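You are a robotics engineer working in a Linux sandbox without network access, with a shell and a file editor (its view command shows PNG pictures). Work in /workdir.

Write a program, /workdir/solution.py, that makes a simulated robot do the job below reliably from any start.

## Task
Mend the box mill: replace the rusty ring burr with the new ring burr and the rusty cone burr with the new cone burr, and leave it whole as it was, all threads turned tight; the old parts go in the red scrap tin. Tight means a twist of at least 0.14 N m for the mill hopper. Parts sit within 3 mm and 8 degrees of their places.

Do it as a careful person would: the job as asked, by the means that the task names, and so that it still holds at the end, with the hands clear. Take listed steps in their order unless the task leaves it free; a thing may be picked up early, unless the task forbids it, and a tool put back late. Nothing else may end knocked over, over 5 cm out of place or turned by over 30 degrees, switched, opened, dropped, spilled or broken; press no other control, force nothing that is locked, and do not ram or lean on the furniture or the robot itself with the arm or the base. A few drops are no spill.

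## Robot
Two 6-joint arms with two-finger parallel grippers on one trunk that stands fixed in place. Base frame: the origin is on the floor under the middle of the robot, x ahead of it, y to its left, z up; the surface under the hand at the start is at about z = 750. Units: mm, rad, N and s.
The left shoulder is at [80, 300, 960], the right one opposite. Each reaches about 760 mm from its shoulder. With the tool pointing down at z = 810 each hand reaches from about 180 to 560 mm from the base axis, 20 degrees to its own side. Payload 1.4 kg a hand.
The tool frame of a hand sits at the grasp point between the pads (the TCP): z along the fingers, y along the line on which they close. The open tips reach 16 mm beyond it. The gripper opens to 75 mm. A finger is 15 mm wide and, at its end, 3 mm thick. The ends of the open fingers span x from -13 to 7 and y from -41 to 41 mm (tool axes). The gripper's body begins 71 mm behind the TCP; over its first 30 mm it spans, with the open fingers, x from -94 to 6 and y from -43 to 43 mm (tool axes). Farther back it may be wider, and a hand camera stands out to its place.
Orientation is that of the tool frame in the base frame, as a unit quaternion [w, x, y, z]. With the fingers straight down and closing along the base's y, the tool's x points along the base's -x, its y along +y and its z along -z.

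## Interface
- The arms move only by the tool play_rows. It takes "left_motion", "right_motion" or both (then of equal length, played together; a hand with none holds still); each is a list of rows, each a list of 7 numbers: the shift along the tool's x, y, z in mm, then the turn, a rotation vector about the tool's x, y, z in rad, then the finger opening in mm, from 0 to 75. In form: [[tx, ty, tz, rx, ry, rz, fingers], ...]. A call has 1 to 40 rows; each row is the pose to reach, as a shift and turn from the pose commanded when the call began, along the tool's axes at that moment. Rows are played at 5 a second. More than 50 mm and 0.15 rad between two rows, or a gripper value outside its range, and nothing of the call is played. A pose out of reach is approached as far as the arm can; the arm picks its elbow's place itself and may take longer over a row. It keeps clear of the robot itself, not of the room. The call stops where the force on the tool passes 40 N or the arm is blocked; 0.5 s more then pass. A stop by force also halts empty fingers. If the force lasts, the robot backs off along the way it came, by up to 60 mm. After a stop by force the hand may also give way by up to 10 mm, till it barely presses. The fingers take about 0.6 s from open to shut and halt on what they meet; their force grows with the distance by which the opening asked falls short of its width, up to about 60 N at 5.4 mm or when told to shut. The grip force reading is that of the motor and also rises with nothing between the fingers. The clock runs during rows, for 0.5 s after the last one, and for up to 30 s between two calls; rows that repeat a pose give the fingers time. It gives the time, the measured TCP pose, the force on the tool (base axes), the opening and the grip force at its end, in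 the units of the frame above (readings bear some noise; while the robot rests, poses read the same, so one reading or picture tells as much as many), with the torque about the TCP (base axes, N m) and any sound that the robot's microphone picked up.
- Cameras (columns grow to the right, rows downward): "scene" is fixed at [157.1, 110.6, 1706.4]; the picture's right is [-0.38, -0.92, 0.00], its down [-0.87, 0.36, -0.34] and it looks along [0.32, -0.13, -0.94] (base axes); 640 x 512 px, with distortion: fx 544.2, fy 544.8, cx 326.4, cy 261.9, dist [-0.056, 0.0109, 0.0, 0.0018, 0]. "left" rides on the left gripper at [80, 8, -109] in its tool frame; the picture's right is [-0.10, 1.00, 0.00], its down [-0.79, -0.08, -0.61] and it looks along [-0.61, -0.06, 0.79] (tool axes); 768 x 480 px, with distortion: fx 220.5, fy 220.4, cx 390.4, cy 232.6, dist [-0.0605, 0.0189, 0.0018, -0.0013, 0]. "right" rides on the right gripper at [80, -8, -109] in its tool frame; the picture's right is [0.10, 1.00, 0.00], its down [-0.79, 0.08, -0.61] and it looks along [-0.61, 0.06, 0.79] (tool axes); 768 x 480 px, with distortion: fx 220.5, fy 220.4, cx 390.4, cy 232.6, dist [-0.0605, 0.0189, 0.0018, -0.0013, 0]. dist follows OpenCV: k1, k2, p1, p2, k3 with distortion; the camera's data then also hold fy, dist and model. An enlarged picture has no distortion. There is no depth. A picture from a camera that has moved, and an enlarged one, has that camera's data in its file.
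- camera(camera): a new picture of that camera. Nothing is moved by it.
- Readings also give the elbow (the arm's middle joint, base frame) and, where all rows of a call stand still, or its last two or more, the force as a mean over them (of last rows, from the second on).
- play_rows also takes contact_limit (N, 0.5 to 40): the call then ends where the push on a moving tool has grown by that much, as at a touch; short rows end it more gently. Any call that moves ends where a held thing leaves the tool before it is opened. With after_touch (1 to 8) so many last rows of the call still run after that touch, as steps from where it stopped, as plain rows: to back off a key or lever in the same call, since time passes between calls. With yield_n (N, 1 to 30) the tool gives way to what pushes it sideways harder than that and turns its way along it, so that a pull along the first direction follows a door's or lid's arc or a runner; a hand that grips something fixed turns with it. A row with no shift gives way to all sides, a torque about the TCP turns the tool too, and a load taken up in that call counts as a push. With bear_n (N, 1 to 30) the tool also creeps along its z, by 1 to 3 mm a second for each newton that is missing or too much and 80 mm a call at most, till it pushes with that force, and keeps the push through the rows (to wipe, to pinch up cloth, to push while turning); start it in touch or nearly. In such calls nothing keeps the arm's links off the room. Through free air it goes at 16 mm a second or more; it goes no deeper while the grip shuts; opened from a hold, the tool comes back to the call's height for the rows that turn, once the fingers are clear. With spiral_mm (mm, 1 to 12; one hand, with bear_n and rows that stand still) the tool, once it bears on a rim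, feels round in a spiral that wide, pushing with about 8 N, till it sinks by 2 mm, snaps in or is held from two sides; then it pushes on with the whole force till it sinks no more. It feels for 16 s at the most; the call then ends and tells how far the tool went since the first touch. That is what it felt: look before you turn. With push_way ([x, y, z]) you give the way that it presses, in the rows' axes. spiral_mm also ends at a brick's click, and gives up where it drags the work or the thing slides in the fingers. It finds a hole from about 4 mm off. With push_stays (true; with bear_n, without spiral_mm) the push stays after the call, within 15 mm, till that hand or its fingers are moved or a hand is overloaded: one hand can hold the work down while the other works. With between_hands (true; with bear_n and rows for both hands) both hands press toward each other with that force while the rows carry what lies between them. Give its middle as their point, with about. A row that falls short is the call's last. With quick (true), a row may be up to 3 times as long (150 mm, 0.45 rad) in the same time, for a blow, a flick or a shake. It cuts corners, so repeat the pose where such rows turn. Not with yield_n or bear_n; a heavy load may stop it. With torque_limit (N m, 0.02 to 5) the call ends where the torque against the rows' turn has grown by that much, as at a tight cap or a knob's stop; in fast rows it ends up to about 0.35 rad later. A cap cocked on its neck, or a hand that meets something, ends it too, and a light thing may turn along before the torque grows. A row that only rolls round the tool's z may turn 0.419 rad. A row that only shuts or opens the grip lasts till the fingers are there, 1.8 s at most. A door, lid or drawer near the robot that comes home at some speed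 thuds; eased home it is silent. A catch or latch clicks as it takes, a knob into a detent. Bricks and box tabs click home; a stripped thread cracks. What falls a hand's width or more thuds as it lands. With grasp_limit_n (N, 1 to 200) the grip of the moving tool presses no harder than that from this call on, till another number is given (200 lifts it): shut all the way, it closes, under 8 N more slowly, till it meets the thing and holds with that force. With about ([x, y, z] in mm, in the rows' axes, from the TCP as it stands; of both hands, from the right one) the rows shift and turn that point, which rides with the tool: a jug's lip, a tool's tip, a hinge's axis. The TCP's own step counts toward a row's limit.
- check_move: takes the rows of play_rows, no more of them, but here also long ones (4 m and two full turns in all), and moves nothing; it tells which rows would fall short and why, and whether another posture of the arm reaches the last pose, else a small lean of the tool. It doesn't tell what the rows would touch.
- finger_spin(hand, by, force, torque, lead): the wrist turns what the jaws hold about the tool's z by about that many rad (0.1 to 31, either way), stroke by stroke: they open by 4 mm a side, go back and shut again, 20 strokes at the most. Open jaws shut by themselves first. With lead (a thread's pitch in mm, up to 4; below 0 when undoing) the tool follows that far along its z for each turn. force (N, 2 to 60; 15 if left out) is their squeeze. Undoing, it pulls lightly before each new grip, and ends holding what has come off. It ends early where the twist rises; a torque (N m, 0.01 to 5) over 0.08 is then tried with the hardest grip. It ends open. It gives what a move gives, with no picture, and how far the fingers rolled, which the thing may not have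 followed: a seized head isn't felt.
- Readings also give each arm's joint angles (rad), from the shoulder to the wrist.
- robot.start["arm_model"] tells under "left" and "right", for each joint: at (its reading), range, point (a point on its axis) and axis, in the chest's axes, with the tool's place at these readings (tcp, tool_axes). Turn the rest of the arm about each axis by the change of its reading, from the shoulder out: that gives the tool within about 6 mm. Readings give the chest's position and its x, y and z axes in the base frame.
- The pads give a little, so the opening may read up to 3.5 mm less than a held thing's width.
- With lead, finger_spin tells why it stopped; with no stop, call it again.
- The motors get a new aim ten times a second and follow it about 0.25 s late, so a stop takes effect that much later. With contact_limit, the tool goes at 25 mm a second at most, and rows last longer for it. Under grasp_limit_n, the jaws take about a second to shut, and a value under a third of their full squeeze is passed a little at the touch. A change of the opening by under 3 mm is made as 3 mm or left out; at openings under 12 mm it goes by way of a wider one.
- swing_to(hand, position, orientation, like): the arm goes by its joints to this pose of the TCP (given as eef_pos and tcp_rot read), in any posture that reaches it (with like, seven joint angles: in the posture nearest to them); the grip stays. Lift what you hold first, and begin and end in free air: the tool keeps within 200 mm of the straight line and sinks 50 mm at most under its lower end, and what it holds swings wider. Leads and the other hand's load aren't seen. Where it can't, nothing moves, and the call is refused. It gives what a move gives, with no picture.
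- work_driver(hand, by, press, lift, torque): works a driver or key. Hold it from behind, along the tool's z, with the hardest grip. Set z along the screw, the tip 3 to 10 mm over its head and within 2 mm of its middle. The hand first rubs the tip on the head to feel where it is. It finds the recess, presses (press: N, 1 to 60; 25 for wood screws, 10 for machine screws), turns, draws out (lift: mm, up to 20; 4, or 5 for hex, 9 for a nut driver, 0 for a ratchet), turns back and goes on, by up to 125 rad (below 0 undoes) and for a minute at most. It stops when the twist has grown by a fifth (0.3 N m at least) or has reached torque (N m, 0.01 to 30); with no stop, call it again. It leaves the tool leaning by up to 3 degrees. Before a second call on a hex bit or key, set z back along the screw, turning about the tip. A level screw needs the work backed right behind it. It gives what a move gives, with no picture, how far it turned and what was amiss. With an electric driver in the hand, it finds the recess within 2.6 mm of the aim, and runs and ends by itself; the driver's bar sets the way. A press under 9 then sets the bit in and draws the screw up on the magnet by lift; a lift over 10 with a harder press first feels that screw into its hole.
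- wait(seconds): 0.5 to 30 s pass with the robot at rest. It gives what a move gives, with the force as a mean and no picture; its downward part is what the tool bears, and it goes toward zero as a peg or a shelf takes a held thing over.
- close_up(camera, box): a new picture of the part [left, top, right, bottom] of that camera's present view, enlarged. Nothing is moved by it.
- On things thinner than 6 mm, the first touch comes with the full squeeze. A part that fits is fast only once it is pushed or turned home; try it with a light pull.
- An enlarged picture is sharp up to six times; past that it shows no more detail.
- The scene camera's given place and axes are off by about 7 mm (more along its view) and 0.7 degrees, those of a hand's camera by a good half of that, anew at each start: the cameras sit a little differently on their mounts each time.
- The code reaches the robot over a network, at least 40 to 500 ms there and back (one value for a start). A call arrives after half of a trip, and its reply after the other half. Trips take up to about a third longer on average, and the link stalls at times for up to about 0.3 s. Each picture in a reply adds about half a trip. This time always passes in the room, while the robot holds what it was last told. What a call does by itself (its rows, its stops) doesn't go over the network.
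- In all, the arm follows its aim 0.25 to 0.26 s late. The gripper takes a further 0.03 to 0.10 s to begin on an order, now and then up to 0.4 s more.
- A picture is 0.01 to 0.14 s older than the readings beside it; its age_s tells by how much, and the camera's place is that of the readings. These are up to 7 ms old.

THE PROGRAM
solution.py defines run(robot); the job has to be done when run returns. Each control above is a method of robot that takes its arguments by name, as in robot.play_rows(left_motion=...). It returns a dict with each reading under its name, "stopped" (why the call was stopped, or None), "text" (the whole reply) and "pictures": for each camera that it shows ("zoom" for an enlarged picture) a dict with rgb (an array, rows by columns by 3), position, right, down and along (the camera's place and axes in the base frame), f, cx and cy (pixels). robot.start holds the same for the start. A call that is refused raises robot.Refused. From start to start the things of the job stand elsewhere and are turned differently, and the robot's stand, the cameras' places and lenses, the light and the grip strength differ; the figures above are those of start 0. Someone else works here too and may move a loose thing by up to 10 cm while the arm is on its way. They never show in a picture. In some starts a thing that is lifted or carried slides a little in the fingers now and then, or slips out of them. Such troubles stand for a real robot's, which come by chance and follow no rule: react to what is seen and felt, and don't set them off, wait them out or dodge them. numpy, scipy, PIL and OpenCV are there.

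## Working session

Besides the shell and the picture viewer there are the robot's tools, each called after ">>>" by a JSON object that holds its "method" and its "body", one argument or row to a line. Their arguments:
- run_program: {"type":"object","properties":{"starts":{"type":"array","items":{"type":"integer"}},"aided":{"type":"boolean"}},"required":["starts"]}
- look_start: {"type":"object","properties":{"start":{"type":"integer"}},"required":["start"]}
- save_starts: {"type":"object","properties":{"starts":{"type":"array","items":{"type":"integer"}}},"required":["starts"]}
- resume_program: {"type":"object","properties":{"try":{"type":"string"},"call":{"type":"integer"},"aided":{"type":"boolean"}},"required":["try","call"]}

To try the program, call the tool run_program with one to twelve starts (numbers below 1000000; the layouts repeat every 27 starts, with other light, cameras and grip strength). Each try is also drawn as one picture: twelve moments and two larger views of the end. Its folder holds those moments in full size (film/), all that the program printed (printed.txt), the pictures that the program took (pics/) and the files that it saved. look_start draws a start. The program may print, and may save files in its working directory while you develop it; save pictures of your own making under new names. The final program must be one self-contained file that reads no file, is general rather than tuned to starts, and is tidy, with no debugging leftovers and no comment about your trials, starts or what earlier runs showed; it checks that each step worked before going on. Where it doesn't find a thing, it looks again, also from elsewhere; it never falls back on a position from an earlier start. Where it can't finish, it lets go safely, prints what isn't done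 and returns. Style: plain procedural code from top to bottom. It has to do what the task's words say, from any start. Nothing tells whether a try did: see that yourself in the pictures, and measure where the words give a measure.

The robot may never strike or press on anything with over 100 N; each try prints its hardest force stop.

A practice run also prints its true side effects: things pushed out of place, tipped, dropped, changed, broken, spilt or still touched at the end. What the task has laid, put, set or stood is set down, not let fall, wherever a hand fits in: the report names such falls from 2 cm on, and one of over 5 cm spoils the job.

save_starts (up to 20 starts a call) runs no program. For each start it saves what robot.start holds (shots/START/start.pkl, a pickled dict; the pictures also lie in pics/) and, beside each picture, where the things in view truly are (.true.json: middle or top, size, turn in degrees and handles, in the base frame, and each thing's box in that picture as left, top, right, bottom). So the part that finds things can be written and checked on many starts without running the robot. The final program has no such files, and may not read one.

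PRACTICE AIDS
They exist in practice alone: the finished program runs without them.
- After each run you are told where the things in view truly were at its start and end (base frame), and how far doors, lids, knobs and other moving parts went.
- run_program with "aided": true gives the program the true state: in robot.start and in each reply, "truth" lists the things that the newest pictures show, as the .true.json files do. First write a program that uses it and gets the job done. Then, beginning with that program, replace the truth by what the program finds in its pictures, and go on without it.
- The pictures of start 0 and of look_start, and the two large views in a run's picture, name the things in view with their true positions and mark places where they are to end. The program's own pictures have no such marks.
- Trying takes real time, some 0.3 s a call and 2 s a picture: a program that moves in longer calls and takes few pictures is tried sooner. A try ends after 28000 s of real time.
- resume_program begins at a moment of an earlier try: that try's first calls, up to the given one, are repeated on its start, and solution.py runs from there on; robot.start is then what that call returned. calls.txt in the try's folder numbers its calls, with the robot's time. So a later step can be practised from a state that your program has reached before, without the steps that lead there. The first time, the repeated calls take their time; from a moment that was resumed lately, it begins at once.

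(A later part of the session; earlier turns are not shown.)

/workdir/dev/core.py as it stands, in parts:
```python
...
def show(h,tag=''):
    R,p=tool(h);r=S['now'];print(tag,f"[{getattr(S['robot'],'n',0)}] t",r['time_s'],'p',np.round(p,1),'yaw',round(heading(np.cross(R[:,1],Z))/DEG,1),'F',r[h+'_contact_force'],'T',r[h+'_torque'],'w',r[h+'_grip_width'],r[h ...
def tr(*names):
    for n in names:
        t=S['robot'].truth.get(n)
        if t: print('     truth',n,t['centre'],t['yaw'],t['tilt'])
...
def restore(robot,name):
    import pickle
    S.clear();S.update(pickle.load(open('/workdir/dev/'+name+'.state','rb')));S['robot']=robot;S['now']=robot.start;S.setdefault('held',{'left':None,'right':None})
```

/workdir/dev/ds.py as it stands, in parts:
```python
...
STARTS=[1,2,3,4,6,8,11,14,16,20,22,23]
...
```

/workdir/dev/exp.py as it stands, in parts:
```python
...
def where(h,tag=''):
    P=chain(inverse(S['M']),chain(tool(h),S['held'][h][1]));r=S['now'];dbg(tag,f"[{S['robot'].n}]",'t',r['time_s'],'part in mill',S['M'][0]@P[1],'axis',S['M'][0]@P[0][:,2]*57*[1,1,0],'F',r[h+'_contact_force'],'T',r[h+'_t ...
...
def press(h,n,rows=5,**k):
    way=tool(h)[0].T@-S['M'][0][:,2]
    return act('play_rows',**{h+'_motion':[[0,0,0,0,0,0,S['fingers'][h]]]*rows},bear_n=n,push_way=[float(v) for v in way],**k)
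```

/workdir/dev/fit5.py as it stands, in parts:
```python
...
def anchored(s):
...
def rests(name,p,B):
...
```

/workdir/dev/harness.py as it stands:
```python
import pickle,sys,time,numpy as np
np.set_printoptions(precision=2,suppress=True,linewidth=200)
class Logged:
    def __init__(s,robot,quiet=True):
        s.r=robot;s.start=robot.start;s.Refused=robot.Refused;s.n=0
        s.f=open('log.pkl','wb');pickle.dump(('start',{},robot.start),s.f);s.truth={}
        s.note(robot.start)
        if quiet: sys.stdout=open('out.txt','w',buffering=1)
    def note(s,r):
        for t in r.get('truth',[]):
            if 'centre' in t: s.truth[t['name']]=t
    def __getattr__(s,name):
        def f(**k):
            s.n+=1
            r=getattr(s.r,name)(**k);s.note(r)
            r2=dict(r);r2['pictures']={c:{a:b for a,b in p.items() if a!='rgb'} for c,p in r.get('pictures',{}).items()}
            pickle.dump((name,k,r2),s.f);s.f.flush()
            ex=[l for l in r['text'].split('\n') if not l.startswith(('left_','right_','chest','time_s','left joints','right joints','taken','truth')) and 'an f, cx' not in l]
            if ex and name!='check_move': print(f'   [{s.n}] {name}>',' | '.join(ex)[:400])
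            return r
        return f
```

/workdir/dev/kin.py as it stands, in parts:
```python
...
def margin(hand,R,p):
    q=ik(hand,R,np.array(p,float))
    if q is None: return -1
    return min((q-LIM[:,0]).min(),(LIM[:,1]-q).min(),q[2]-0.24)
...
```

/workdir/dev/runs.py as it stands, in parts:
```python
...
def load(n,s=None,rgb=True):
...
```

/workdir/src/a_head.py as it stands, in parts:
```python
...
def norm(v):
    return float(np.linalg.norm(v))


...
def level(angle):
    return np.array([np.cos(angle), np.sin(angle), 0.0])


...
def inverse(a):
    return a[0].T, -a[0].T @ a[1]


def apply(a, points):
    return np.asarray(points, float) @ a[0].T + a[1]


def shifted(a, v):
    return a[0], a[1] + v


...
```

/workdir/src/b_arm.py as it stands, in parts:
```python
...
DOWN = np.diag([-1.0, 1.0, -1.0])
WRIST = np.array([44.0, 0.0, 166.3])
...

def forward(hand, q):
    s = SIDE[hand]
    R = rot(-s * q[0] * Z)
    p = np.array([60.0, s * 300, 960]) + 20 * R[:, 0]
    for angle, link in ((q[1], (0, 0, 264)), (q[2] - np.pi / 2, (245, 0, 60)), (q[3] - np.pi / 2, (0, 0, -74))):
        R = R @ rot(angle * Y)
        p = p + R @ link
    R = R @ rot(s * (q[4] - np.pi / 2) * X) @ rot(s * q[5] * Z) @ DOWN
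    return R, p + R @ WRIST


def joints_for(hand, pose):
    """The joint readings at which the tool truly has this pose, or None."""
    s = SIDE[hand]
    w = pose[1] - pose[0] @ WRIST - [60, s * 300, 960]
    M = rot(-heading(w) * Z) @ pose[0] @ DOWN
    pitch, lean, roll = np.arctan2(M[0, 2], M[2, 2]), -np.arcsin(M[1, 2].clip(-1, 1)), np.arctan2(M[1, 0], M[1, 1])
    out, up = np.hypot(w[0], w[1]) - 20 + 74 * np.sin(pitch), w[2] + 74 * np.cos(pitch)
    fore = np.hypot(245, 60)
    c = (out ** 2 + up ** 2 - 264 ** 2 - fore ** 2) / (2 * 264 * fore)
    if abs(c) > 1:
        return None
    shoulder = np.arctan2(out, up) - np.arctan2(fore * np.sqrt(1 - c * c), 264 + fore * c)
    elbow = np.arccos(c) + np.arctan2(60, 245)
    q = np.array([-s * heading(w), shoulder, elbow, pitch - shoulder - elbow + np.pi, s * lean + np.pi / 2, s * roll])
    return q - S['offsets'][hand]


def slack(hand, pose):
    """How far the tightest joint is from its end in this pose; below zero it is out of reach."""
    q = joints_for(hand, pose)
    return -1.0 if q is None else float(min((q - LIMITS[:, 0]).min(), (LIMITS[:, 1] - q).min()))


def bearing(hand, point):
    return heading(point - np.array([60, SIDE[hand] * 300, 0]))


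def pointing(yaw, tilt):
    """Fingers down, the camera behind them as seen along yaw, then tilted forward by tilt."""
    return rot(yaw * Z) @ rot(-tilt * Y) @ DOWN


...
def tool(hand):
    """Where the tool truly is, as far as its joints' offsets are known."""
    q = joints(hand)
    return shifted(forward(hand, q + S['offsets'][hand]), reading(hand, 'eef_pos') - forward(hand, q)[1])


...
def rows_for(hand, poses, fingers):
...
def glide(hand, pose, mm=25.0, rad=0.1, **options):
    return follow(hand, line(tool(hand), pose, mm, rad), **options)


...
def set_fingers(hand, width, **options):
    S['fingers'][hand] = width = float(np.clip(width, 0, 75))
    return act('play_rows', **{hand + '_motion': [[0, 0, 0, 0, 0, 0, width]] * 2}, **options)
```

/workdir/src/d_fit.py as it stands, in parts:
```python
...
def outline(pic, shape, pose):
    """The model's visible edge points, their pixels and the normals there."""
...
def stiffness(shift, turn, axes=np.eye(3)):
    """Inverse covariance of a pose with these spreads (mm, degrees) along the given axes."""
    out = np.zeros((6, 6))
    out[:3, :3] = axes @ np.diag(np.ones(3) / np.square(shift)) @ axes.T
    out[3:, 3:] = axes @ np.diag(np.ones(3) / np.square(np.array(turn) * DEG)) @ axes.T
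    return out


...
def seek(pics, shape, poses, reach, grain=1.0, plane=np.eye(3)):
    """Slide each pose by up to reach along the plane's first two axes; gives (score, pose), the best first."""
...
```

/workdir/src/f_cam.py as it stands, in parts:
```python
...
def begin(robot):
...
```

```bash
cd /workdir; for r in 011 014 017 019; do echo == $r; cat runs/${r}_start0/solution.py | cut -c1-330; done; head -12 runs/017_start0/out.txt | cut -c1-200
```

```text
== 011
import sys; sys.path.insert(0,'/workdir/dev')
from exp import *
def run(robot):
    robot=Logged(robot);restore(robot,'e3');h='left';M=S['M'];az=bearing(h,M[1])
    R=M[0]@pointing(az-heading(M[0][:,0]),8*DEG)
    for name,z,w,spot,hz in(('rusty cone burr',124,35,[330,150,750],39),('rusty ring burr',111,62,[330,220,750],26)):
        g=(R,apply(M,[0,0,z])+2*level(az)*0)
        set_fingers(h,w);glide(h,shifted(g,60*Z));glide(h,g,10);settle(h,g)
        set_fingers(h,0,grasp_limit_n=30);show(h,'shut');tr(name)
        close_up(h,tool(h)[1]-10*Z,35)
        p=tool(h)
        for i in range(1,9): glide(h,shifted(p,10*i*Z),5);show(h,'up');tr(name)
        close_up(h,tool(h)[1]-10*Z,35)
        spot=np.array(spot,float);R2=rot(Z*(bearing(h,spot)-az))@R
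        glide(h,(R2,spot+200*Z));glide(h,(R2,spot+(hz+20)*Z));show(h,'over');close_up(h,tool(h)[1]-10*Z,35)
        glide(h,(R2,spot+(hz-8)*Z),5,contact_limit=6);show(h,'down');tr(name)
        set_fingers(h,75);glide(h,shifted(tool(h),40*Z));tr(name);close_up(h,spot+15*Z,30)
        glide(h,shifted(tool(h),130*Z))
    for a,t in((-1,.4),(1,.2),(0,.6),(0,.1)):
        glide(h,(pointing(az+a,t),M[1]+200*Z));close_up(h,M[1]+80*Z,85);close_up(h,M[1]+110*Z,35)
    keep('e4')
== 014
import sys; sys.path.insert(0,'/workdir/dev')
from exp import *
def run(robot):
    robot=Logged(robot);restore(robot,'e5');h='left';M=S['M'];az=bearing(h,M[1])
    for name,spot,z,w,entry,stage in(('ring',[328,220,750],27,62,93.3,0),('cone',[330,150,750],39,40,151.4,1)):
        spot=np.array(spot,float);T='rusty '+name+' burr'
        pick(h,name,(np.eye(3),spot),z,w,bearing(h,spot),force=50)
        glide(h,shifted(tool(h),150*Z));glide(h,(pointing(az,8*DEG),M[1]+(170+z)*Z));glide(h,goal(h,165))
        local_mill(h,stage);see_held(h)
        for off in((0,0),(1.5,0),(0,-1.5),(-2.2,0),(0,3),(0,0)):
            dbg('OFF',off)
            glide(h,goal(h,entry+14,off),10);glide(h,goal(h,entry+4,off),4);where(h,'over')
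            press(h,8,spiral_mm=4);where(h,'down');tr(T,'box mill')
            last=off==(0,0) and robot.n>getattr(run,name,1e9);setattr(run,name,0)
            if last:break
            glide(h,goal(h,entry+22),6);see_held(h)
        set_fingers(h,w);S['held'][h]=None;tr(T);glide(h,shifted(tool(h),60*Z),10);local_mill(h,stage+1);tr(T)
    keep('e6')
== 017
import sys; sys.path.insert(0,'/workdir/dev')
from exp import *
def run(robot):
    robot=Logged(robot);restore(robot,'e6');h='left';M=S['M'];az=bearing(h,M[1]);T='mill hopper'
    spot=np.array([371,419.5,750]);z=39
    set_fingers(h,75);glide(h,shifted(tool(h),25*Z))
    pick(h,'hopper',(np.eye(3),spot),z,75,bearing(h,spot),force=50)
    glide(h,shifted(tool(h),130*Z));glide(h,(pointing(az,8*DEG),M[1]+(165+z)*Z));glide(h,goal(h,158))
    local_mill(h,2);see_held(h)
    glide(h,goal(h,125),8);glide(h,goal(h,114),4);local_mill(h,2);where(h,'over')
    for zz in(111,106,100,96,92,88,85):
        glide(h,goal(h,zz),2);where(h,'down');tr(T)
    keep('e7')
    g=tool(h);M=S['M'];g=(g[0],g[1]+2*Z);a0=0
    for k in range(9):
        for j in range(2 if k else 1):
            r=follow(h,arc(tool(h),M,-1.05,-.33),torque_limit=.2);where(h,'turn');tr(T,'box mill')
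            if r['stopped']:break
        if r['stopped']:break
        set_fingers(h,75);follow(h,arc(g,M,1.05)[-1:] if 0 else arc(tool(h),M,2.1,step=.14));settle(h,arc(g,M,1.05)[-1]);set_fingers(h,0);where(h,'shut')
    for i in range(3):
        act('wait',seconds=1);where(h,'wait')
        r=follow(h,arc(tool(h),M,-.2,0,.03),torque_limit=.2+.05*i);where(h,'turn');tr(T,'box mill')
    set_fingers(h,75);S['held'][h]=None;glide(h,shifted(tool(h),60*Z),10);local_mill(h,3);tr(T,'box mill')
    keep('e8')
== 019
import sys; sys.path.insert(0,'/workdir/dev')
from exp import *
def run(robot):
    robot=Logged(robot);restore(robot,'e8');h='left';M=S['M'];az=bearing(h,M[1])
    T='mill crank';spot=np.array([300,329,750.]);P=(rot(Z*-104*DEG),spot)
    pick(h,'crank',P,20,40,bearing(h,spot),force=60)
    glide(h,shifted(tool(h),160*Z))
    g=lambda z:chain(shifted(S['M'],S['M'][0][:,2]*z),inverse(S['held'][h][1]))
    glide(h,g(170));local_mill(h,3);see_held(h);glide(h,g(158),4);local_mill(h,3);where(h,'over')
    for zz in(148,140):
        glide(h,g(zz),2);where(h,'down');tr(T)
    keep('e9')
    for f in(8,14,20,26,30):
        press(h,f,8);where(h,'press%d'%f);tr(T,'box mill')
    for i in range(6): glide(h,shifted(tool(h),3*Z),1);where(h,'up');tr(T)
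    glide(h,g(140),2);where(h,'down');tr(T)
    set_fingers(h,40);glide(h,shifted(tool(h),50*Z));tr(T)
see hopper 0.81 [ 0.82  0.4  -0.23  0.55 -0.1   0.  ]
shut [11] t 610.9 p [370.3 419.4 787.8] yaw 21.3 F [-1.8, -1.0, 0.4] T [-0.02, -0.02, 0.0] w 56.1 47.1
held hopper 0.71 [-1.27  0.01 -1.16 -0.17  0.13  0.  ]
mill 0.93 [ 0.69 -0.07 -0.11  0.01 -0.01 -0.04]
held hopper 0.77 [-0.1   0.    0.08  0.07 -0.04  0.  ]
mill 0.89 [-0.54 -0.51 -0.51 -0.06 -0.04 -0.14]
over [21] t 621.2 part in mill [  1.28   0.63 115.47] axis [-0.19  0.04  0.  ] F [0.0, -0.1, 0.8] T [0.02, 0.02, -0.05] w 56.1
down [22] t 622.8 part in mill [ -0.84  -0.37 108.89] axis [0.54 0.19 0.  ] F [-9.3, 2.4, -2.5] T [-0.04, 0.01, 0.02] w 56.1
     truth mill hopper [465.0, 223.0, 885.0] -118.0 1
down [23] t 623.8 part in mill [ -0.47   0.26 105.31] axis [0.45 0.32 0.  ] F [-0.5, -0.6, -1.0] T [0.0, 0.07, -0.02] w 56.1
     truth mill hopper [465.0, 223.0, 881.0] -118.0 1
down [24] t 625.0 part in mill [  0.41   0.4  102.23] axis [0.17 0.1  0.  ] F [-0.5, 0.1, -1.2] T [0.0, 0.0, -0.02] w 56.1
```

```bash
cd /workdir; cat > solution.py <<'E'
import sys; sys.path.insert(0,'/workdir/dev')
from exp import *
def run(robot):
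    robot=Logged(robot);restore(robot,'e9');h='left';T='mill crank'
    where(h,'start')
    r=press(h,27,12);where(h,'press');tr(T,'box mill');print(r.get('heard'),r.get('left_mean force'),list(r.keys()))
    for i in range(3):
        r=press(h,1,10);where(h,'ease');tr(T,'box mill');print(r.get('left_mean force'))
    for i in range(3):
        glide(h,shifted(tool(h),2*Z),1);where(h,'up');tr(T,'box mill')
    set_fingers(h,40);show(h,'open');glide(h,shifted(tool(h),80*Z));tr(T);show(h,'up')
    h='right'
    def ok(p,yaw,tilt):
        pose=(pointing(yaw*DEG,tilt*DEG),np.array(p,float));sl=slack(h,pose)
        if sl<0: return '-'
        a=(pose[0],pose[1]+level(bearing(h,pose[1]))*60)
        r=robot.check_move(right_motion=rows_for(h,[pose],40))
        key=r['text'][:60]
        if key not in K: K.add(key);print('TEXT',r)
        return 'B' if 'body' in r['text'] else ('s' if 'short' in r['text'] and 'row 1' in r['text'] else '.')
    K=set()
    for z in (800,830,870,900):
        print('front z',z,[(x,ok([x,-300,z],0,0)) for x in range(220,290,10)])
    for z in (800,830,870):
        print('side z',z,[(y,ok([90,y,z],-90,0)) for y in range(-490,-570,-10)])
    for t in (-30,-15,0,15):
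        print('cone t',t,[(yaw,ok([116,-486,805],yaw,t)) for yaw in range(-170,50,20)])
E
```

```text
(no output)
```

>>> {"method": "resume_program", "body": {
  "try": "019_start0",
  "call": 432,
  "aided": true
}}

```text
start 0: the program ran to its end; ended at 784 s after 105 calls; force stops 0; side effects: none; picture: runs/021_start0/film.png
truly, at the start (base frame, mm): box mill middle [465.0, 223.0, 826.0], turned -122.0 degrees; new ring burr middle [485.0, -137.0, 776.0], turned 26.0 degrees; new cone burr middle [478.0, -212.0, 783.0], turned -171.0 degrees; mill hopper middle [465.0, 223.0, 860.0], turned -122.0 degrees; mill crank middle [447.0, 194.0, 906.0], turned -122.0 degrees; rusty ring burr middle [465.0, 223.0, 845.0], turned -122.0 degrees; rusty cone burr middle [465.0, 223.0, 852.0], turned -122.0 degrees; red scrap tin top [550.0, 15.0, 754.0], turned 44.0 degrees; spares board middle [488.0, -200.0, 758.0], turned -90.0 degrees; red scrap tin middle [550.0, 15.0, 764.0], turned 44.0 degrees; shallow washing basket middle [410.0, 690.0, 772.0], turned 0.0 degrees; blue gym shorts middle [420.0, 698.0, 785.0], its own corners (two of the hem, then the upper outer ends) [[451.0, 741.0, 755.0], [353.0, 721.0, 755.0], [354.0, 759.0, 774.0], [430.0, 808.0, 756.0]], the middle of its top edge [334.0, 696.0, 807.0], 21% lying open
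truly, at the end (base frame, mm): box mill middle [466.0, 224.0, 826.0], turned -122.0 degrees; new ring burr middle [485.0, -137.0, 776.0], turned 26.0 degrees; new cone burr middle [478.0, -212.0, 783.0], turned -171.0 degrees; mill hopper middle [466.0, 224.0, 860.0], turned -118.0 degrees; mill crank middle [447.0, 194.0, 906.0], turned -122.0 degrees; rusty ring burr middle [466.0, 223.0, 845.0], turned -115.0 degrees; rusty cone burr middle [466.0, 223.0, 852.0], turned -122.0 degrees; red scrap tin top [550.0, 15.0, 754.0], turned 44.0 degrees; spares board middle [488.0, -200.0, 758.0], turned -90.0 degrees; red scrap tin middle [550.0, 15.0, 764.0], turned 44.0 degrees; box mill leaflet middle [810.0, 0.0, 883.0], turned -90.0 degrees
```

```bash
cd /workdir; cut -c1-600 runs/021_start0/out.txt
```

```text
start [0] t 756.5 part in mill [  0.1   -0.09 142.2 ] axis [-0.09  0.01  0.  ] F [2.8, -0.6, 1.4] T [0.04, 0.07, -0.02] w 18.2
   [1] play_rows> heard: snap
press [1] t 759.5 part in mill [  0.36  -0.3  138.83] axis [-3.22  0.64  0.  ] F [-1.7, -0.2, 21.2] T [-0.04, -0.13, -0.03] w 18.2
     truth mill crank [447.0, 194.0, 906.0] -122.0 0
     truth box mill [466.0, 224.0, 826.0] -122.0 0
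snap [2.69, -0.57, 16.6] ['stopped', 'text', 'time_s', 'left_eef_pos', 'left_tcp_rot', 'left_contact_force', 'left_mean force', 'left_torque', 'left_grip_width', 'left_grasp_force', 'left_joint angles', 'left_elbow', 'right_eef_pos', 'right_tcp_rot', 'right_contact_force', 'right_mean force', 'right_torque', 'right_grip_width', 'right_grasp_force', 'right_joint angles', 'right_elbow', "left joints allow a turn about the tool's z of", 'chest position', 'chest axes', 'heard', 'truth', 'pictures']
ease [2] t 762.1 part in mill [ -0.13  -0.59 139.89] axis [-1.48  0.32  0.  ] F [-3.9, 1.3, 6.1] T [0.07, -0.04, 0.01] w 18.2
     truth mill crank [447.0, 194.0, 906.0] -122.0 0
     truth box mill [466.0, 224.0, 826.0] -122.0 0
[-6.43, 1.13, 9.28]
ease [3] t 764.7 part in mill [ -0.03  -0.39 140.19] axis [-1.48  0.32  0.  ] F [-7.7, 1.5, 4.7] T [0.01, -0.14, 0.03] w 18.2
     truth mill crank [447.0, 194.0, 906.0] -122.0 0
     truth box mill [466.0, 224.0, 826.0] -122.0 0
[-7.2, 1.21, 4.23]
ease [4] t 767.3 part in mill [ -0.12  -0.58 140.25] axis [-1.2   0.27  0.  ] F [-8.4, 1.7, 2.5] T [0.04, -0.02, 0.0] w 18.2
     truth mill crank [447.0, 194.0, 906.0] -122.0 0
     truth box mill [466.0, 224.0, 826.0] -122.0 0
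[-8.06, 1.39, 3.69]
up [5] t 768.3 part in mill [  0.06   0.04 140.14] axis [-1.14  0.26  0.  ] F [-8.3, 1.2, 3.0] T [0.05, -0.1, 0.02] w 18.2
     truth mill crank [447.0, 194.0, 906.0] -122.0 0
     truth box mill [466.0, 224.0, 826.0] -122.0 0
up [6] t 769.3 part in mill [ -0.1   -0.25 140.18] axis [-0.7   0.18  0.  ] F [-4.5, 0.9, 3.2] T [0.05, -0.03, 0.03] w 18.2
     truth mill crank [447.0, 194.0, 906.0] -122.0 0
     truth box mill [466.0, 224.0, 826.0] -122.0 0
up [7] t 770.4 part in mill [ -0.01  -0.03 140.48] axis [-0.64  0.17  0.  ] F [-3.1, -0.1, 0.6] T [0.06, -0.07, 0.04] w 18.2
     truth mill crank [447.0, 194.0, 906.0] -122.0 0
     truth box mill [466.0, 224.0, 826.0] -122.0 0
open [8] t 771.7 p [475.3 226.  909.6] yaw -11.2 F [-2.7, 0.8, 2.8] T [0.06, 0.06, -0.02] w 40.2 0.0
     truth mill crank [447.0, 194.0, 906.0] -122.0 0
up [9] t 773.2 p [476.1 224.2 977.9] yaw -11.5 F [-11.2, 1.8, -4.5] T [0.02, -0.05, -0.03] w 40.2 0.1
TEXT {'stopped': None, 'text': 'every row is in reach', 'every row is in reach': '', 'truth': [{'name': 'box mill', 'centre': [466.0, 224.0, 826.0], 'size': [110.0, 110.0, 152.0], 'yaw': -122.0, 'tilt': 0, 'foot_top_z': [750.0, 902.0]}, {'name': 'new ring burr', 'centre': [485.0, -137.0, 776.0], 'size': [42.0, 42.0, 20.0], 'yaw': 26.0, 'tilt': 0, 'foot_top_z': [766.0, 786.0]}, {'name': 'new cone burr', 'centre': [478.0, -212.0, 783.0], 'size': [22.0, 22.0, 34.0], 'yaw': -171.0, 'tilt': 0, 'foot_top_z': [766.0, 800.0]}, {'name': 'mill hopper', 'centre': [466.0, 224.0, 860.0], 'size': [58.0, 58.
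front z 800 [(220, '.'), (230, '.'), (240, '.'), (250, '.'), (260, '.'), (270, '.'), (280, '.')]
TEXT {'stopped': None, 'text': "right hand would fall short: row 1 (row 1: the arm would meet the robot's body; short by 11.0 mm and 0.0 rad; no clear posture reaches the last pose from here; it does with the tool turned by [-0.192, 0.192, 0.0] rad about the base axes)", 'right hand would fall short': "row 1 (row 1: the arm would meet the robot's body; short by 11.0 mm and 0.0 rad; no clear posture reaches the last pose from here; it does with the tool turned by [-0.192, 0.192, 0.0] rad about the base axes)", 'truth': [{'name': 'box mill', 'centre': [466.0, 224.0, 826.0], 'size': [110.0, 110.0
front z 830 [(220, 'B'), (230, '.'), (240, '.'), (250, '.'), (260, '.'), (270, '.'), (280, '.')]
front z 870 [(220, 'B'), (230, '.'), (240, '.'), (250, '.'), (260, '.'), (270, '.'), (280, '.')]
front z 900 [(220, '.'), (230, '.'), (240, '.'), (250, '.'), (260, '.'), (270, '.'), (280, '.')]
side z 800 [(-490, '.'), (-500, '.'), (-510, '.'), (-520, '.'), (-530, '.'), (-540, '.'), (-550, '.'), (-560, '.')]
side z 830 [(-490, '.'), (-500, '.'), (-510, '.'), (-520, '.'), (-530, '.'), (-540, '.'), (-550, '.'), (-560, '.')]
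side z 870 [(-490, '.'), (-500, '.'), (-510, '.'), (-520, '.'), (-530, '.'), (-540, '.'), (-550, '.'), (-560, '.')]
cone t -30 [(-170, 'B'), (-150, 'B'), (-130, 'B'), (-110, 'B'), (-90, '.'), (-70, '.'), (-50, 'B'), (-30, 'B'), (-10, 'B'), (10, 'B'), (30, 'B')]
cone t -15 [(-170, 'B'), (-150, 'B'), (-130, 'B'), (-110, 'B'), (-90, '.'), (-70, '.'), (-50, 'B'), (-30, 'B'), (-10, 'B'), (10, 'B'), (30, 'B')]
cone t 0 [(-170, 'B'), (-150, 'B'), (-130, 'B'), (-110, 'B'), (-90, '.'), (-70, '.'), (-50, '.'), (-30, 'B'), (-10, 'B'), (10, 'B'), (30, 'B')]
cone t 15 [(-170, 'B'), (-150, 'B'), (-130, 'B'), (-110, 'B'), (-90, '.'), (-70, 'B'), (-50, 'B'), (-30, 'B'), (-10, 'B'), (10, 'B'), (30, 'B')]
```

```bash
cd /workdir; cat > solution.py <<'E'
import sys,pickle; sys.path.insert(0,'/workdir/dev')
from exp import *
def run(robot):
    begin(robot);h='right';rng=np.random.default_rng(1);out=[]
    while len(out)<700:
        b=rng.uniform(-1.7,1.2);r=rng.uniform(140,300);p=np.array([60,-300,rng.uniform(770,960)])+r*level(b)
        pose=(pointing(b+rng.uniform(-2,2),rng.uniform(-35,45)*DEG),p)
        if slack(h,pose)<.05: continue
        t=robot.check_move(right_motion=rows_for(h,[pose],40))['text'];out.append((pose,t))
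    pickle.dump(out,open('probe.pkl','wb'))
E
```

```text
(no output)
```

>>> {"method": "run_program", "body": {
  "starts": [4],
  "aided": true
}}

```text
start 4: the program ran to its end; ended at 317 s after 700 calls; force stops 0; side effects: none; picture: runs/022_start4/film.png
truly, at the start (base frame, mm): box mill middle [416.0, -60.0, 826.0], turned -176.0 degrees; new ring burr middle [218.0, -479.0, 771.0], turned -102.0 degrees; new cone burr middle [116.0, -486.0, 783.0], turned 33.0 degrees; mill hopper middle [416.0, -60.0, 860.0], turned -176.0 degrees; mill crank middle [381.0, -62.0, 906.0], turned -176.0 degrees; rusty ring burr middle [416.0, -60.0, 845.0], turned -176.0 degrees; rusty cone burr middle [416.0, -60.0, 852.0], turned -176.0 degrees; red scrap tin top [303.0, -266.0, 754.0], turned -166.0 degrees; red scrap tin middle [303.0, -266.0, 764.0], turned -166.0 degrees; box mill leaflet middle [537.0, -537.0, 883.0], turned -135.0 degrees; spares board middle [168.0, -451.0, 758.0], turned -135.0 degrees; shallow washing basket middle [742.0, 233.0, 772.0], turned -45.0 degrees; blue gym shorts middle [755.0, 232.0, 785.0], its own corners (two of the hem, then the upper outer ends) [[808.0, 240.0, 755.0], [724.0, 295.0, 755.0], [752.0, 322.0, 774.0], [840.0, 303.0, 756.0]], the middle of its top edge [693.0, 292.0, 807.0], 21% lying open
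truly, at the end (base frame, mm): box mill middle [416.0, -60.0, 826.0], turned -176.0 degrees; new ring burr middle [218.0, -479.0, 771.0], turned -102.0 degrees; new cone burr middle [116.0, -486.0, 783.0], turned 33.0 degrees; mill hopper middle [416.0, -60.0, 860.0], turned -176.0 degrees; mill crank middle [381.0, -62.0, 906.0], turned -176.0 degrees; rusty ring burr middle [416.0, -60.0, 845.0], turned -176.0 degrees; rusty cone burr middle [416.0, -60.0, 852.0], turned -176.0 degrees; red scrap tin top [303.0, -266.0, 754.0], turned -166.0 degrees; red scrap tin middle [303.0, -266.0, 764.0], turned -166.0 degrees; box mill leaflet middle [537.0, -537.0, 883.0], turned -135.0 degrees; spares board middle [168.0, -451.0, 758.0], turned -135.0 degrees; shallow washing basket middle [742.0, 233.0, 772.0], turned -45.0 degrees; blue gym shorts middle [755.0, 232.0, 785.0], its own corners (two of the hem, then the upper outer ends) [[808.0, 240.0, 755.0], [724.0, 295.0, 755.0], [752.0, 322.0, 774.0], [840.0, 303.0, 756.0]], the middle of its top edge [693.0, 292.0, 807.0], 21% lying open
```

```bash
cd /workdir; python - <<'E'
s=open('src/b_arm.py').read()
old=s[s.index("def forward(hand, q):"):s.index("def joints_for(")]
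new='''def linkage(hand, q):
    """The places of shoulder, elbow, forearm's end and wrist, and the axes there."""
    s = SIDE[hand]
    R = rot(-s * q[0] * Z)
    points = [np.array([60.0, s * 300, 960]) + 20 * R[:, 0]]
    for angle, link in ((q[1], (0, 0, 264)), (q[2] - np.pi / 2, (245, 0, 60)), (q[3] - np.pi / 2, (0, 0, -74))):
        R = R @ rot(angle * Y)
        points.append(points[-1] + R @ link)
    return points, R


def forward(hand, q):
    points, R = linkage(hand, q)
    R = R @ rot(SIDE[hand] * (q[4] - np.pi / 2) * X) @ rot(SIDE[hand] * q[5] * Z) @ DOWN
    return R, points[-1] + R @ WRIST


'''
open('src/b_arm.py','w').write(s.replace(old,new))
E
cat > src/h_room.py <<'E'
# ---------------------------------------------------------------- keeping clear

def hand_balls(width):
    """The hand as balls (x, y, z, radius) in the tool frame; all but the fingertips have a margin."""
    balls = [(x, y, z, 17) for x in (-84, -57, -31, -4) for y in (-32, -11, 11, 32) for z in (-82, -94)]
    balls += [(-44, 0, -125, 36), (-44, 0, -160, 36), (10, 0, -135, 12), (35, 0, -130, 12), (60, 0, -125, 12), (88, 0, -119, 27)]
    for z, back, thick in ((14.5, -7.5, 3), (12.5, -9.7, 3), (9, -12, 3.6), (4, -15.5, 4.6), (-2, -19.6, 6), (-10, -25, 8),
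                           (-20, -32, 12), (-33, -43, 18), (-48, -62, 24), (-62, -88, 28)):
        front = 5.5 if z > 14 else 7
        for x in np.linspace(back + thick / 2, front - thick / 2, 5):
            balls += [(x, s * (width + thick) / 2, z, thick / 2) for s in (1, -1)]
    return np.array(balls, float)


def arm_balls(hand, q):
    (shoulder, elbow, fore, wrist), R = linkage(hand, q)
    middles = [elbow + (fore - elbow) * k / 5 for k in range(6)] + [wrist, wrist + 55 * R[:, 0]]
    return np.c_[np.array(middles), np.full(8, 44)]


def depth(balls, pose, solids):
    """How far the balls are from the nearest of these solids, at least."""
    local = apply(inverse(pose), balls[:, :3])
    return min(((local @ planes[:, :3].T + planes[:, 3]).max(1) - balls[:, 3]).min() for planes in solids)
E
cat > /tmp/a.py <<'E'
import sys,time,pickle,re; sys.path.insert(0,'/workdir/dev')
from core import *
S['offsets']={h:np.zeros(6) for h in SIDE}
D=pickle.load(open('/workdir/runs/022_start4/probe.pkl','rb'))
import collections
print(collections.Counter(re.sub(r'[-\d.]+','#',t)[:170] for p,t in D).most_common(8))
H=hand_balls(40);B=[np.vstack([np.c_[apply(p,H[:,:3]),H[:,3]],arm_balls('right',joints_for('right',p))[3:]]) for p,t in D];B=np.array(B)
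y=np.array(['body' in t for p,t in D]);use=np.array(['body' in t or 'every row' in t for p,t in D])
def cl(x):
    fx,sy,lo,hi,r,top=x
    d=np.stack([B[...,0]-fx,-B[...,1]-sy,lo-B[...,2],B[...,2]-hi]);d1=np.linalg.norm(d.clip(0),axis=0)+d.max(0).clip(max=0)-B[...,3]
    d=np.stack([np.hypot(B[...,0]-60,B[...,1]+300)-r,B[...,2]-top,880-B[...,2]]);d2=np.linalg.norm(d.clip(0),axis=0)+d.max(0).clip(max=0)-B[...,3]
    return np.minimum(d1,d2).min(1)
from scipy.optimize import differential_evolution
def loss(x):
    c=cl(x)*np.where(y,1,-1);return np.tanh(np.logaddexp(0,c/3)/3)[use].sum()
r=differential_evolution(loss,[(90,180),(350,460),(760,880),(860,920),(20,90),(900,1150)],maxiter=25,popsize=8,seed=1);print(r.x,r.fun)
c=cl(r.x);print('B',y.sum(),np.sort(c[y])[::-1][:25],'\nok',np.sort(c[use&~y])[:25])
E
python /tmp/a.py
```

```text
[('every row is in reach', 518), ("right hand would fall short: row # (row #: the arm would meet the robot's body; short by # mm and # rad; no clear posture reaches the last pose from here)", 82), ("right hand would fall short: row # (row #: the arm would meet the robot's body; short by # mm and # rad; no clear posture reaches the last pose from here; it does with th", 65), ("right hand would fall short: row # (row #: the arm would meet the robot's body; short by # mm and # rad; another posture of the arm reaches the last pose)", 30), ('right hand would fall short: row # (row #: joint # at its end (# is at the shoulder); short by # mm and # rad; another posture of the arm reaches the last pose)', 5)]
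[174.07 460.   791.85 860.42  52.22 982.1 ] 30.55152632226517
B 177 [36.56 31.69 31.54 31.48 25.46 23.96 20.86 19.75 19.47 16.1  13.05 12.45  9.4   6.26  3.54  2.92  2.8   1.89  1.79  1.18  1.03  0.38  0.08 -0.08 -0.22] 
ok [-16.33 -14.95 -14.42 -14.01 -12.44 -11.2   -7.28  -6.88  -5.74  -3.65  -2.61  -1.28  -0.39   0.9    0.97   1.09   1.21   1.25   1.31   1.72   1.87   1.9    2.56   2.67   3.7 ]
```

```bash
cd /workdir; cat >> /tmp/a.py <<'E'
U=np.array([linkage('right',joints_for('right',p))[0][:2] for p,t in D])
def cl(x):
    fx,sy,lo,hi,r,top,ur=x
    d=np.stack([B[...,0]-fx,-B[...,1]-sy,lo-B[...,2],B[...,2]-hi]);d1=np.linalg.norm(d.clip(0),axis=0)+d.max(0).clip(max=0)-B[...,3]
    d=np.stack([np.hypot(B[...,0]-60,B[...,1]+300)-r,B[...,2]-top,850-B[...,2]]);d2=np.linalg.norm(d.clip(0),axis=0)+d.max(0).clip(max=0)-B[...,3]
    a=U[:,:1];v=U[:,1:]-a;t=(((B[...,:3]-a)*v).sum(2)/264**2).clip(0,1);d3=np.linalg.norm(B[...,:3]-a-t[...,None]*v,axis=2)-ur-B[...,3]
    return np.minimum(np.minimum(d1,d2),d3).min(1)
r=differential_evolution(loss,[(90,200),(350,500),(740,860),(830,920),(20,90),(900,1050),(0,70)],maxiter=30,popsize=8,seed=2);print(r.x,r.fun)
c=cl(r.x);print('B',y.sum(),np.sort(c[y])[::-1][:25],'\nok',np.sort(c[use&~y])[:25])
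for i in np.argsort(-c*y)[:12]: print(c[i].round(),D[i][0][1],joints_for('right',D[i][0]),D[i][1][75:190])
E
sed -i 's/^r=differential_evolution(loss,\[(90,180).*$/r=type("r",(),dict(x=[174,460,792,860,52,982]))/' /tmp/a.py; python /tmp/a.py | tail -16
```

```text
ok [-16.26 -14.53 -14.35 -13.6  -12.02 -10.98  -6.87  -6.47  -5.53  -3.23  -2.23  -1.28  -0.33   1.01   1.18   1.51   1.63   1.67   1.72   1.97   2.14   2.28   2.78   2.84   3.98]
[177.22 480.15 821.85 854.8   37.61 996.74  36.65] 26.328015771107076
B 177 [37.16 35.76 18.87 14.72 13.1  11.88  8.81  7.41  5.31  4.1   3.87  3.08  3.05  2.07  1.12  0.42 -0.14 -0.19 -0.21 -0.38 -0.38 -0.39 -0.61 -0.82 -1.17] 
ok [-17.33 -16.34 -10.47  -9.33  -8.4   -8.04  -6.82  -6.31  -5.66  -3.76  -2.39  -1.67  -1.24  -0.36  -0.18  -0.04   0.06   0.6    1.06   1.35   1.5    1.51   1.93   1.97   2.42]
37.0 [  60.63 -459.25  908.8 ] [-2.26  0.    2.38  1.17  1.11  0.8 ] ody; short by 160.0 mm and 1.344 rad; another posture of the arm reaches the last pose)
36.0 [  37.65 -534.5   874.35] [-1.89 -0.21  2.47  0.64  1.02 -1.13] ody; short by 132.0 mm and 0.279 rad; another posture of the arm reaches the last pose)
19.0 [  43.05 -530.43  865.05] [-1.81 -0.39  2.66  0.36  1.2  -0.59] ody; short by 224.0 mm and 0.663 rad; another posture of the arm reaches the last pose)
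15.0 [ 129.13 -535.69  804.66] [-1.54  0.26  2.33  0.74  0.96 -1.89] ody; short by 100.0 mm and 0.192 rad; another posture of the arm reaches the last pose)
13.0 [  31.22 -543.96  801.41] [-1.42  0.2   2.43  0.56  2.22  1.65] ody; short by 217.0 mm and 1.484 rad; another posture of the arm reaches the last pose)
12.0 [  75.91 -441.4   882.79] [-1.16 -0.54  2.61  1.03  2.08  1.46] ody; short by 45.0 mm and 0.349 rad; no clear posture reaches the last pose from here; it does with the tool turned
9.0 [ 132.08 -520.29  943.92] [-1.36 -0.72  2.58  0.53  1.38 -0.2 ] ody; short by 110.0 mm and 0.419 rad; another posture of the arm reaches the last pose)
7.0 [ 174.65 -137.34  877.72] [ 1.28 -0.15  2.41  1.    2.2   1.78] ody; short by 6.0 mm and 0.017 rad; another posture of the arm reaches the last pose)
5.0 [  78.64 -522.18  775.04] [-1.96  0.61  2.23  0.67  1.13  0.84] ody; short by 196.0 mm and 1.414 rad; another posture of the arm reaches the last pose)
4.0 [ 235.01 -295.16  871.7 ] [ 0.15 -0.63  2.71  0.62  1.82  0.49] ody; short by 25.0 mm and 0.087 rad; no clear posture reaches the last pose from here; it does with the tool turned
4.0 [ 135.24 -119.28  875.86] [ 1.25  0.33  2.    1.18  1.63 -0.14] ody; short by 77.0 mm and 0.349 rad; no clear posture reaches the last pose from here; it does with the tool turned
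3.0 [ 225.63 -180.63  855.54] [ 1.19  0.13  2.42  0.82  2.03 -1.08] ody; short by 23.0 mm and 0.244 rad; no clear posture reaches the last pose from here; it does with the tool turned
```

```bash
cd /workdir/dev; cat > fit7.py <<'E'
from fit5 import *
def pin(pose,shift,turn,spin=1e-3): return stiffness(shift,[turn,turn,spin],pose[0])
rng=np.random.default_rng(0)
for s in STARTS[int(sys.argv[1])::2]:
    T,B,P=anchored(s);V=[p for p in P if p['i'] in(6,8,7)]
    for p in V: p['pose']=shifted(p['pose'],rng.normal(0,.7,3))
    tc={n:np.array(T[f'new {n} burr']['centre'],float) for n in('ring','cone')}
    for name in tc:
        t0=time.time();sh=PARTS[name]['edges'];mid=lambda p:apply(p,PARTS[name]['height']/2*Z)
        g=[q for x in range(-160,161,40) for y in range(-160,161,40) if np.hypot(x,y)<170 for q in rests(name,B[1]+[x,y,0],B)]
        f=seek(V,sh,g,24,1.2);d=[]
        for sc,q in f:
            if all(norm(mid(q)-mid(e[1]))>8 or q[0][:,2]@e[1][0][:,2]<.9 for e in d): d.append((sc,q))
            if len(d)==14: break
        t1=time.time();o=''
        for sc,q in d:
            Q,_,s1=fit(V,sh,q,stiffness(3,8),(2,1.4,1.4,1,1))
            w=[len(outline(p,sh,Q)[0]) for p in V]
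            s2=np.dot([fit([p],sh,Q,stiffness(1,1),(.8,.5,.3,.3))[2] for p in V],w)/max(sum(w),1)
            good=norm(mid(Q)-tc[name])<3
            o+=' %s%d/%d(%d)'%('*' if good else '',sc*100,s2*100,(np.array(w)>20).sum())
        print(s,name,o,'%.0f %.0fs'%(t1-t0,time.time()-t1),flush=True)
E
export OMP_NUM_THREADS=1 OPENBLAS_NUM_THREADS=1; (python fit7.py 0 > /tmp/o0 & python fit7.py 1 > /tmp/o1; wait); cat /tmp/o0 /tmp/o1
```

```text
1 ring  *54/87(3) 43/27(1) 41/26(1) 39/33(3) 38/37(2) 38/41(3) 37/32(3) 36/41(2) 36/31(3) 33/29(3) 32/32(3) 32/29(3) 30/27(3) 30/32(3) 6 1s
1 cone  *44/79(3) 38/32(2) 34/41(3) 33/39(3) 31/32(3) 30/37(2) 28/27(3) 28/18(3) 27/35(3) 27/32(3) 27/27(2) 27/30(3) 26/27(2) 26/29(2) 5 1s
3 ring  *51/85(3) 42/40(2) 42/38(2) 40/37(3) 40/27(2) 39/40(3) 36/35(2) 34/33(3) 32/29(3) 31/34(3) 31/39(2) 31/31(3) 30/25(2) 29/34(2) 6 1s
3 cone  *47/78(3) 39/38(2) 33/28(2) 32/32(3) 29/30(2) 29/38(2) 28/27(2) 28/36(3) 28/28(2) 28/62(2) 27/34(3) 27/29(2) 27/36(3) 27/33(2) 6 1s
6 ring  *52/84(3) 39/39(3) 38/38(3) 37/32(3) 36/41(3) 35/31(2) 35/34(3) 35/35(3) 34/34(2) 33/27(2) 32/28(2) 30/27(3) 30/32(3) 29/33(3) 5 1s
6 cone  45/42(2) 38/40(2) *38/64(3) 34/39(3) 32/43(3) 32/37(3) 31/31(3) 31/28(3) 30/44(3) 30/36(3) 30/44(3) 29/32(3) 28/38(3) 28/34(3) 4 0s
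11 ring  *47/75(3) 35/30(3) 33/29(3) 31/29(2) 31/37(2) 30/33(2) 29/25(2) 29/26(3) 29/29(3) 29/25(2) 29/31(3) 28/23(2) 28/26(2) 28/14(3) 6 1s
11 cone  38/31(2) *36/65(3) 33/29(3) 33/34(2) 31/43(3) 31/23(3) 31/44(3) 31/30(2) 30/23(2) 30/32(2) 30/43(3) 29/37(3) 28/35(3) 28/44(3) 4 0s
16 ring  *47/65(3) 38/42(3) 34/36(3) 33/33(3) 32/29(3) 32/30(3) 31/35(3) 30/24(3) 29/30(3) 29/26(3) 29/30(3) 29/26(2) 29/26(3) 29/27(3) 5 1s
16 cone  *35/47(3) 32/23(3) 32/28(3) 32/27(3) 31/42(3) 31/41(3) 30/34(3) 29/33(3) 29/23(3) 29/32(3) 28/32(2) 28/30(3) 28/48(3) 28/42(3) 4 1s
22 ring  *35/65(3) 34/27(3) *32/51(3) 32/28(2) 31/16(3) 31/33(3) 30/20(3) 30/38(3) 30/43(3) 29/43(2) 29/37(3) 29/32(3) 28/18(3) 28/31(2) 5 1s
22 cone  *45/75(3) 34/21(3) 32/35(1) 32/19(3) 32/20(1) 30/39(3) 29/38(3) 28/19(3) 28/16(3) 28/51(2) 27/38(3) 27/35(3) 27/33(3) 26/44(3) 4 1s
2 ring  *41/83(3) 37/36(3) 33/34(3) 33/31(3) 32/34(3) 31/17(3) 30/25(3) *28/32(3) 28/27(1) 28/24(3) 27/27(3) 27/24(2) 27/26(3) 27/22(3) 9 1s
2 cone  *48/77(3) 39/37(3) 30/38(3) 29/27(3) 28/29(3) 28/18(3) 27/39(3) 27/23(3) 27/33(3) 27/36(3) 27/26(3) 27/33(2) 27/30(3) 27/31(3) 4 1s
4 ring  *38/65(3) 31/17(2) 31/33(3) 30/30(2) 29/37(2) 29/34(3) 28/45(3) 28/36(2) 28/28(3) 27/34(3) 27/22(3) 27/62(3) 26/24(2) 26/30(2) 5 1s
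4 cone  45/56(2) *44/74(3) 43/26(2) 41/56(3) 38/34(2) 36/47(3) 35/27(2) 35/27(2) 32/44(2) 31/50(2) 30/39(2) 29/32(3) 29/47(2) 28/30(3) 4 1s
8 ring  *38/75(3) 36/50(3) 30/30(1) 28/22(1) 28/32(3) 28/30(3) 28/32(3) 27/30(3) 27/42(3) 27/26(3) 27/27(3) 26/22(3) 26/22(3) 26/30(3) 6 1s
8 cone  *48/77(3) 30/39(3) 29/40(3) 29/32(3) 28/35(3) 28/41(3) 27/41(3) 27/31(3) 26/39(3) 26/17(1) 26/29(3) 25/33(3) 25/28(3) 25/17(3) 5 0s
14 ring  *55/85(3) 40/38(3) 39/44(3) 31/28(3) 31/27(3) 30/30(3) 30/34(3) 30/29(3) 30/27(2) 30/28(3) 30/34(3) 30/36(3) 29/28(3) 29/20(3) 5 1s
14 cone  *40/67(2) 33/25(2) 32/18(2) 31/33(3) 30/18(3) 30/53(2) 30/36(3) 29/31(3) 28/35(3) 28/32(2) 28/32(3) 28/28(3) 28/33(3) 27/15(1) 4 0s
20 ring  *51/86(3) 38/40(3) 38/34(3) 37/36(3) 36/35(3) 35/29(3) 34/29(3) 34/38(3) 34/24(3) 33/24(3) 32/31(3) 29/23(3) 29/28(3) 28/26(3) 5 1s
20 cone  37/26(3) *34/60(3) 33/43(3) 30/13(1) 29/43(3) 29/32(3) 29/25(3) 28/35(2) 28/24(3) 28/28(3) 27/34(3) 27/38(3) 27/27(3) 26/29(3) 5 0s
23 ring  *48/84(3) 42/41(3) 42/34(3) 41/40(3) 40/39(3) 39/35(3) 39/32(3) 39/31(3) 38/36(3) 37/25(3) 37/24(3) 34/10(2) 33/29(3) 33/26(3) 5 1s
23 cone  39/40(3) 35/39(3) 35/41(3) *34/58(3) 33/39(3) 33/27(3) 32/32(3) 31/23(3) 30/50(3) 29/31(3) 29/34(3) 28/30(3) 28/28(3) 27/27(3) 4 1s
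```

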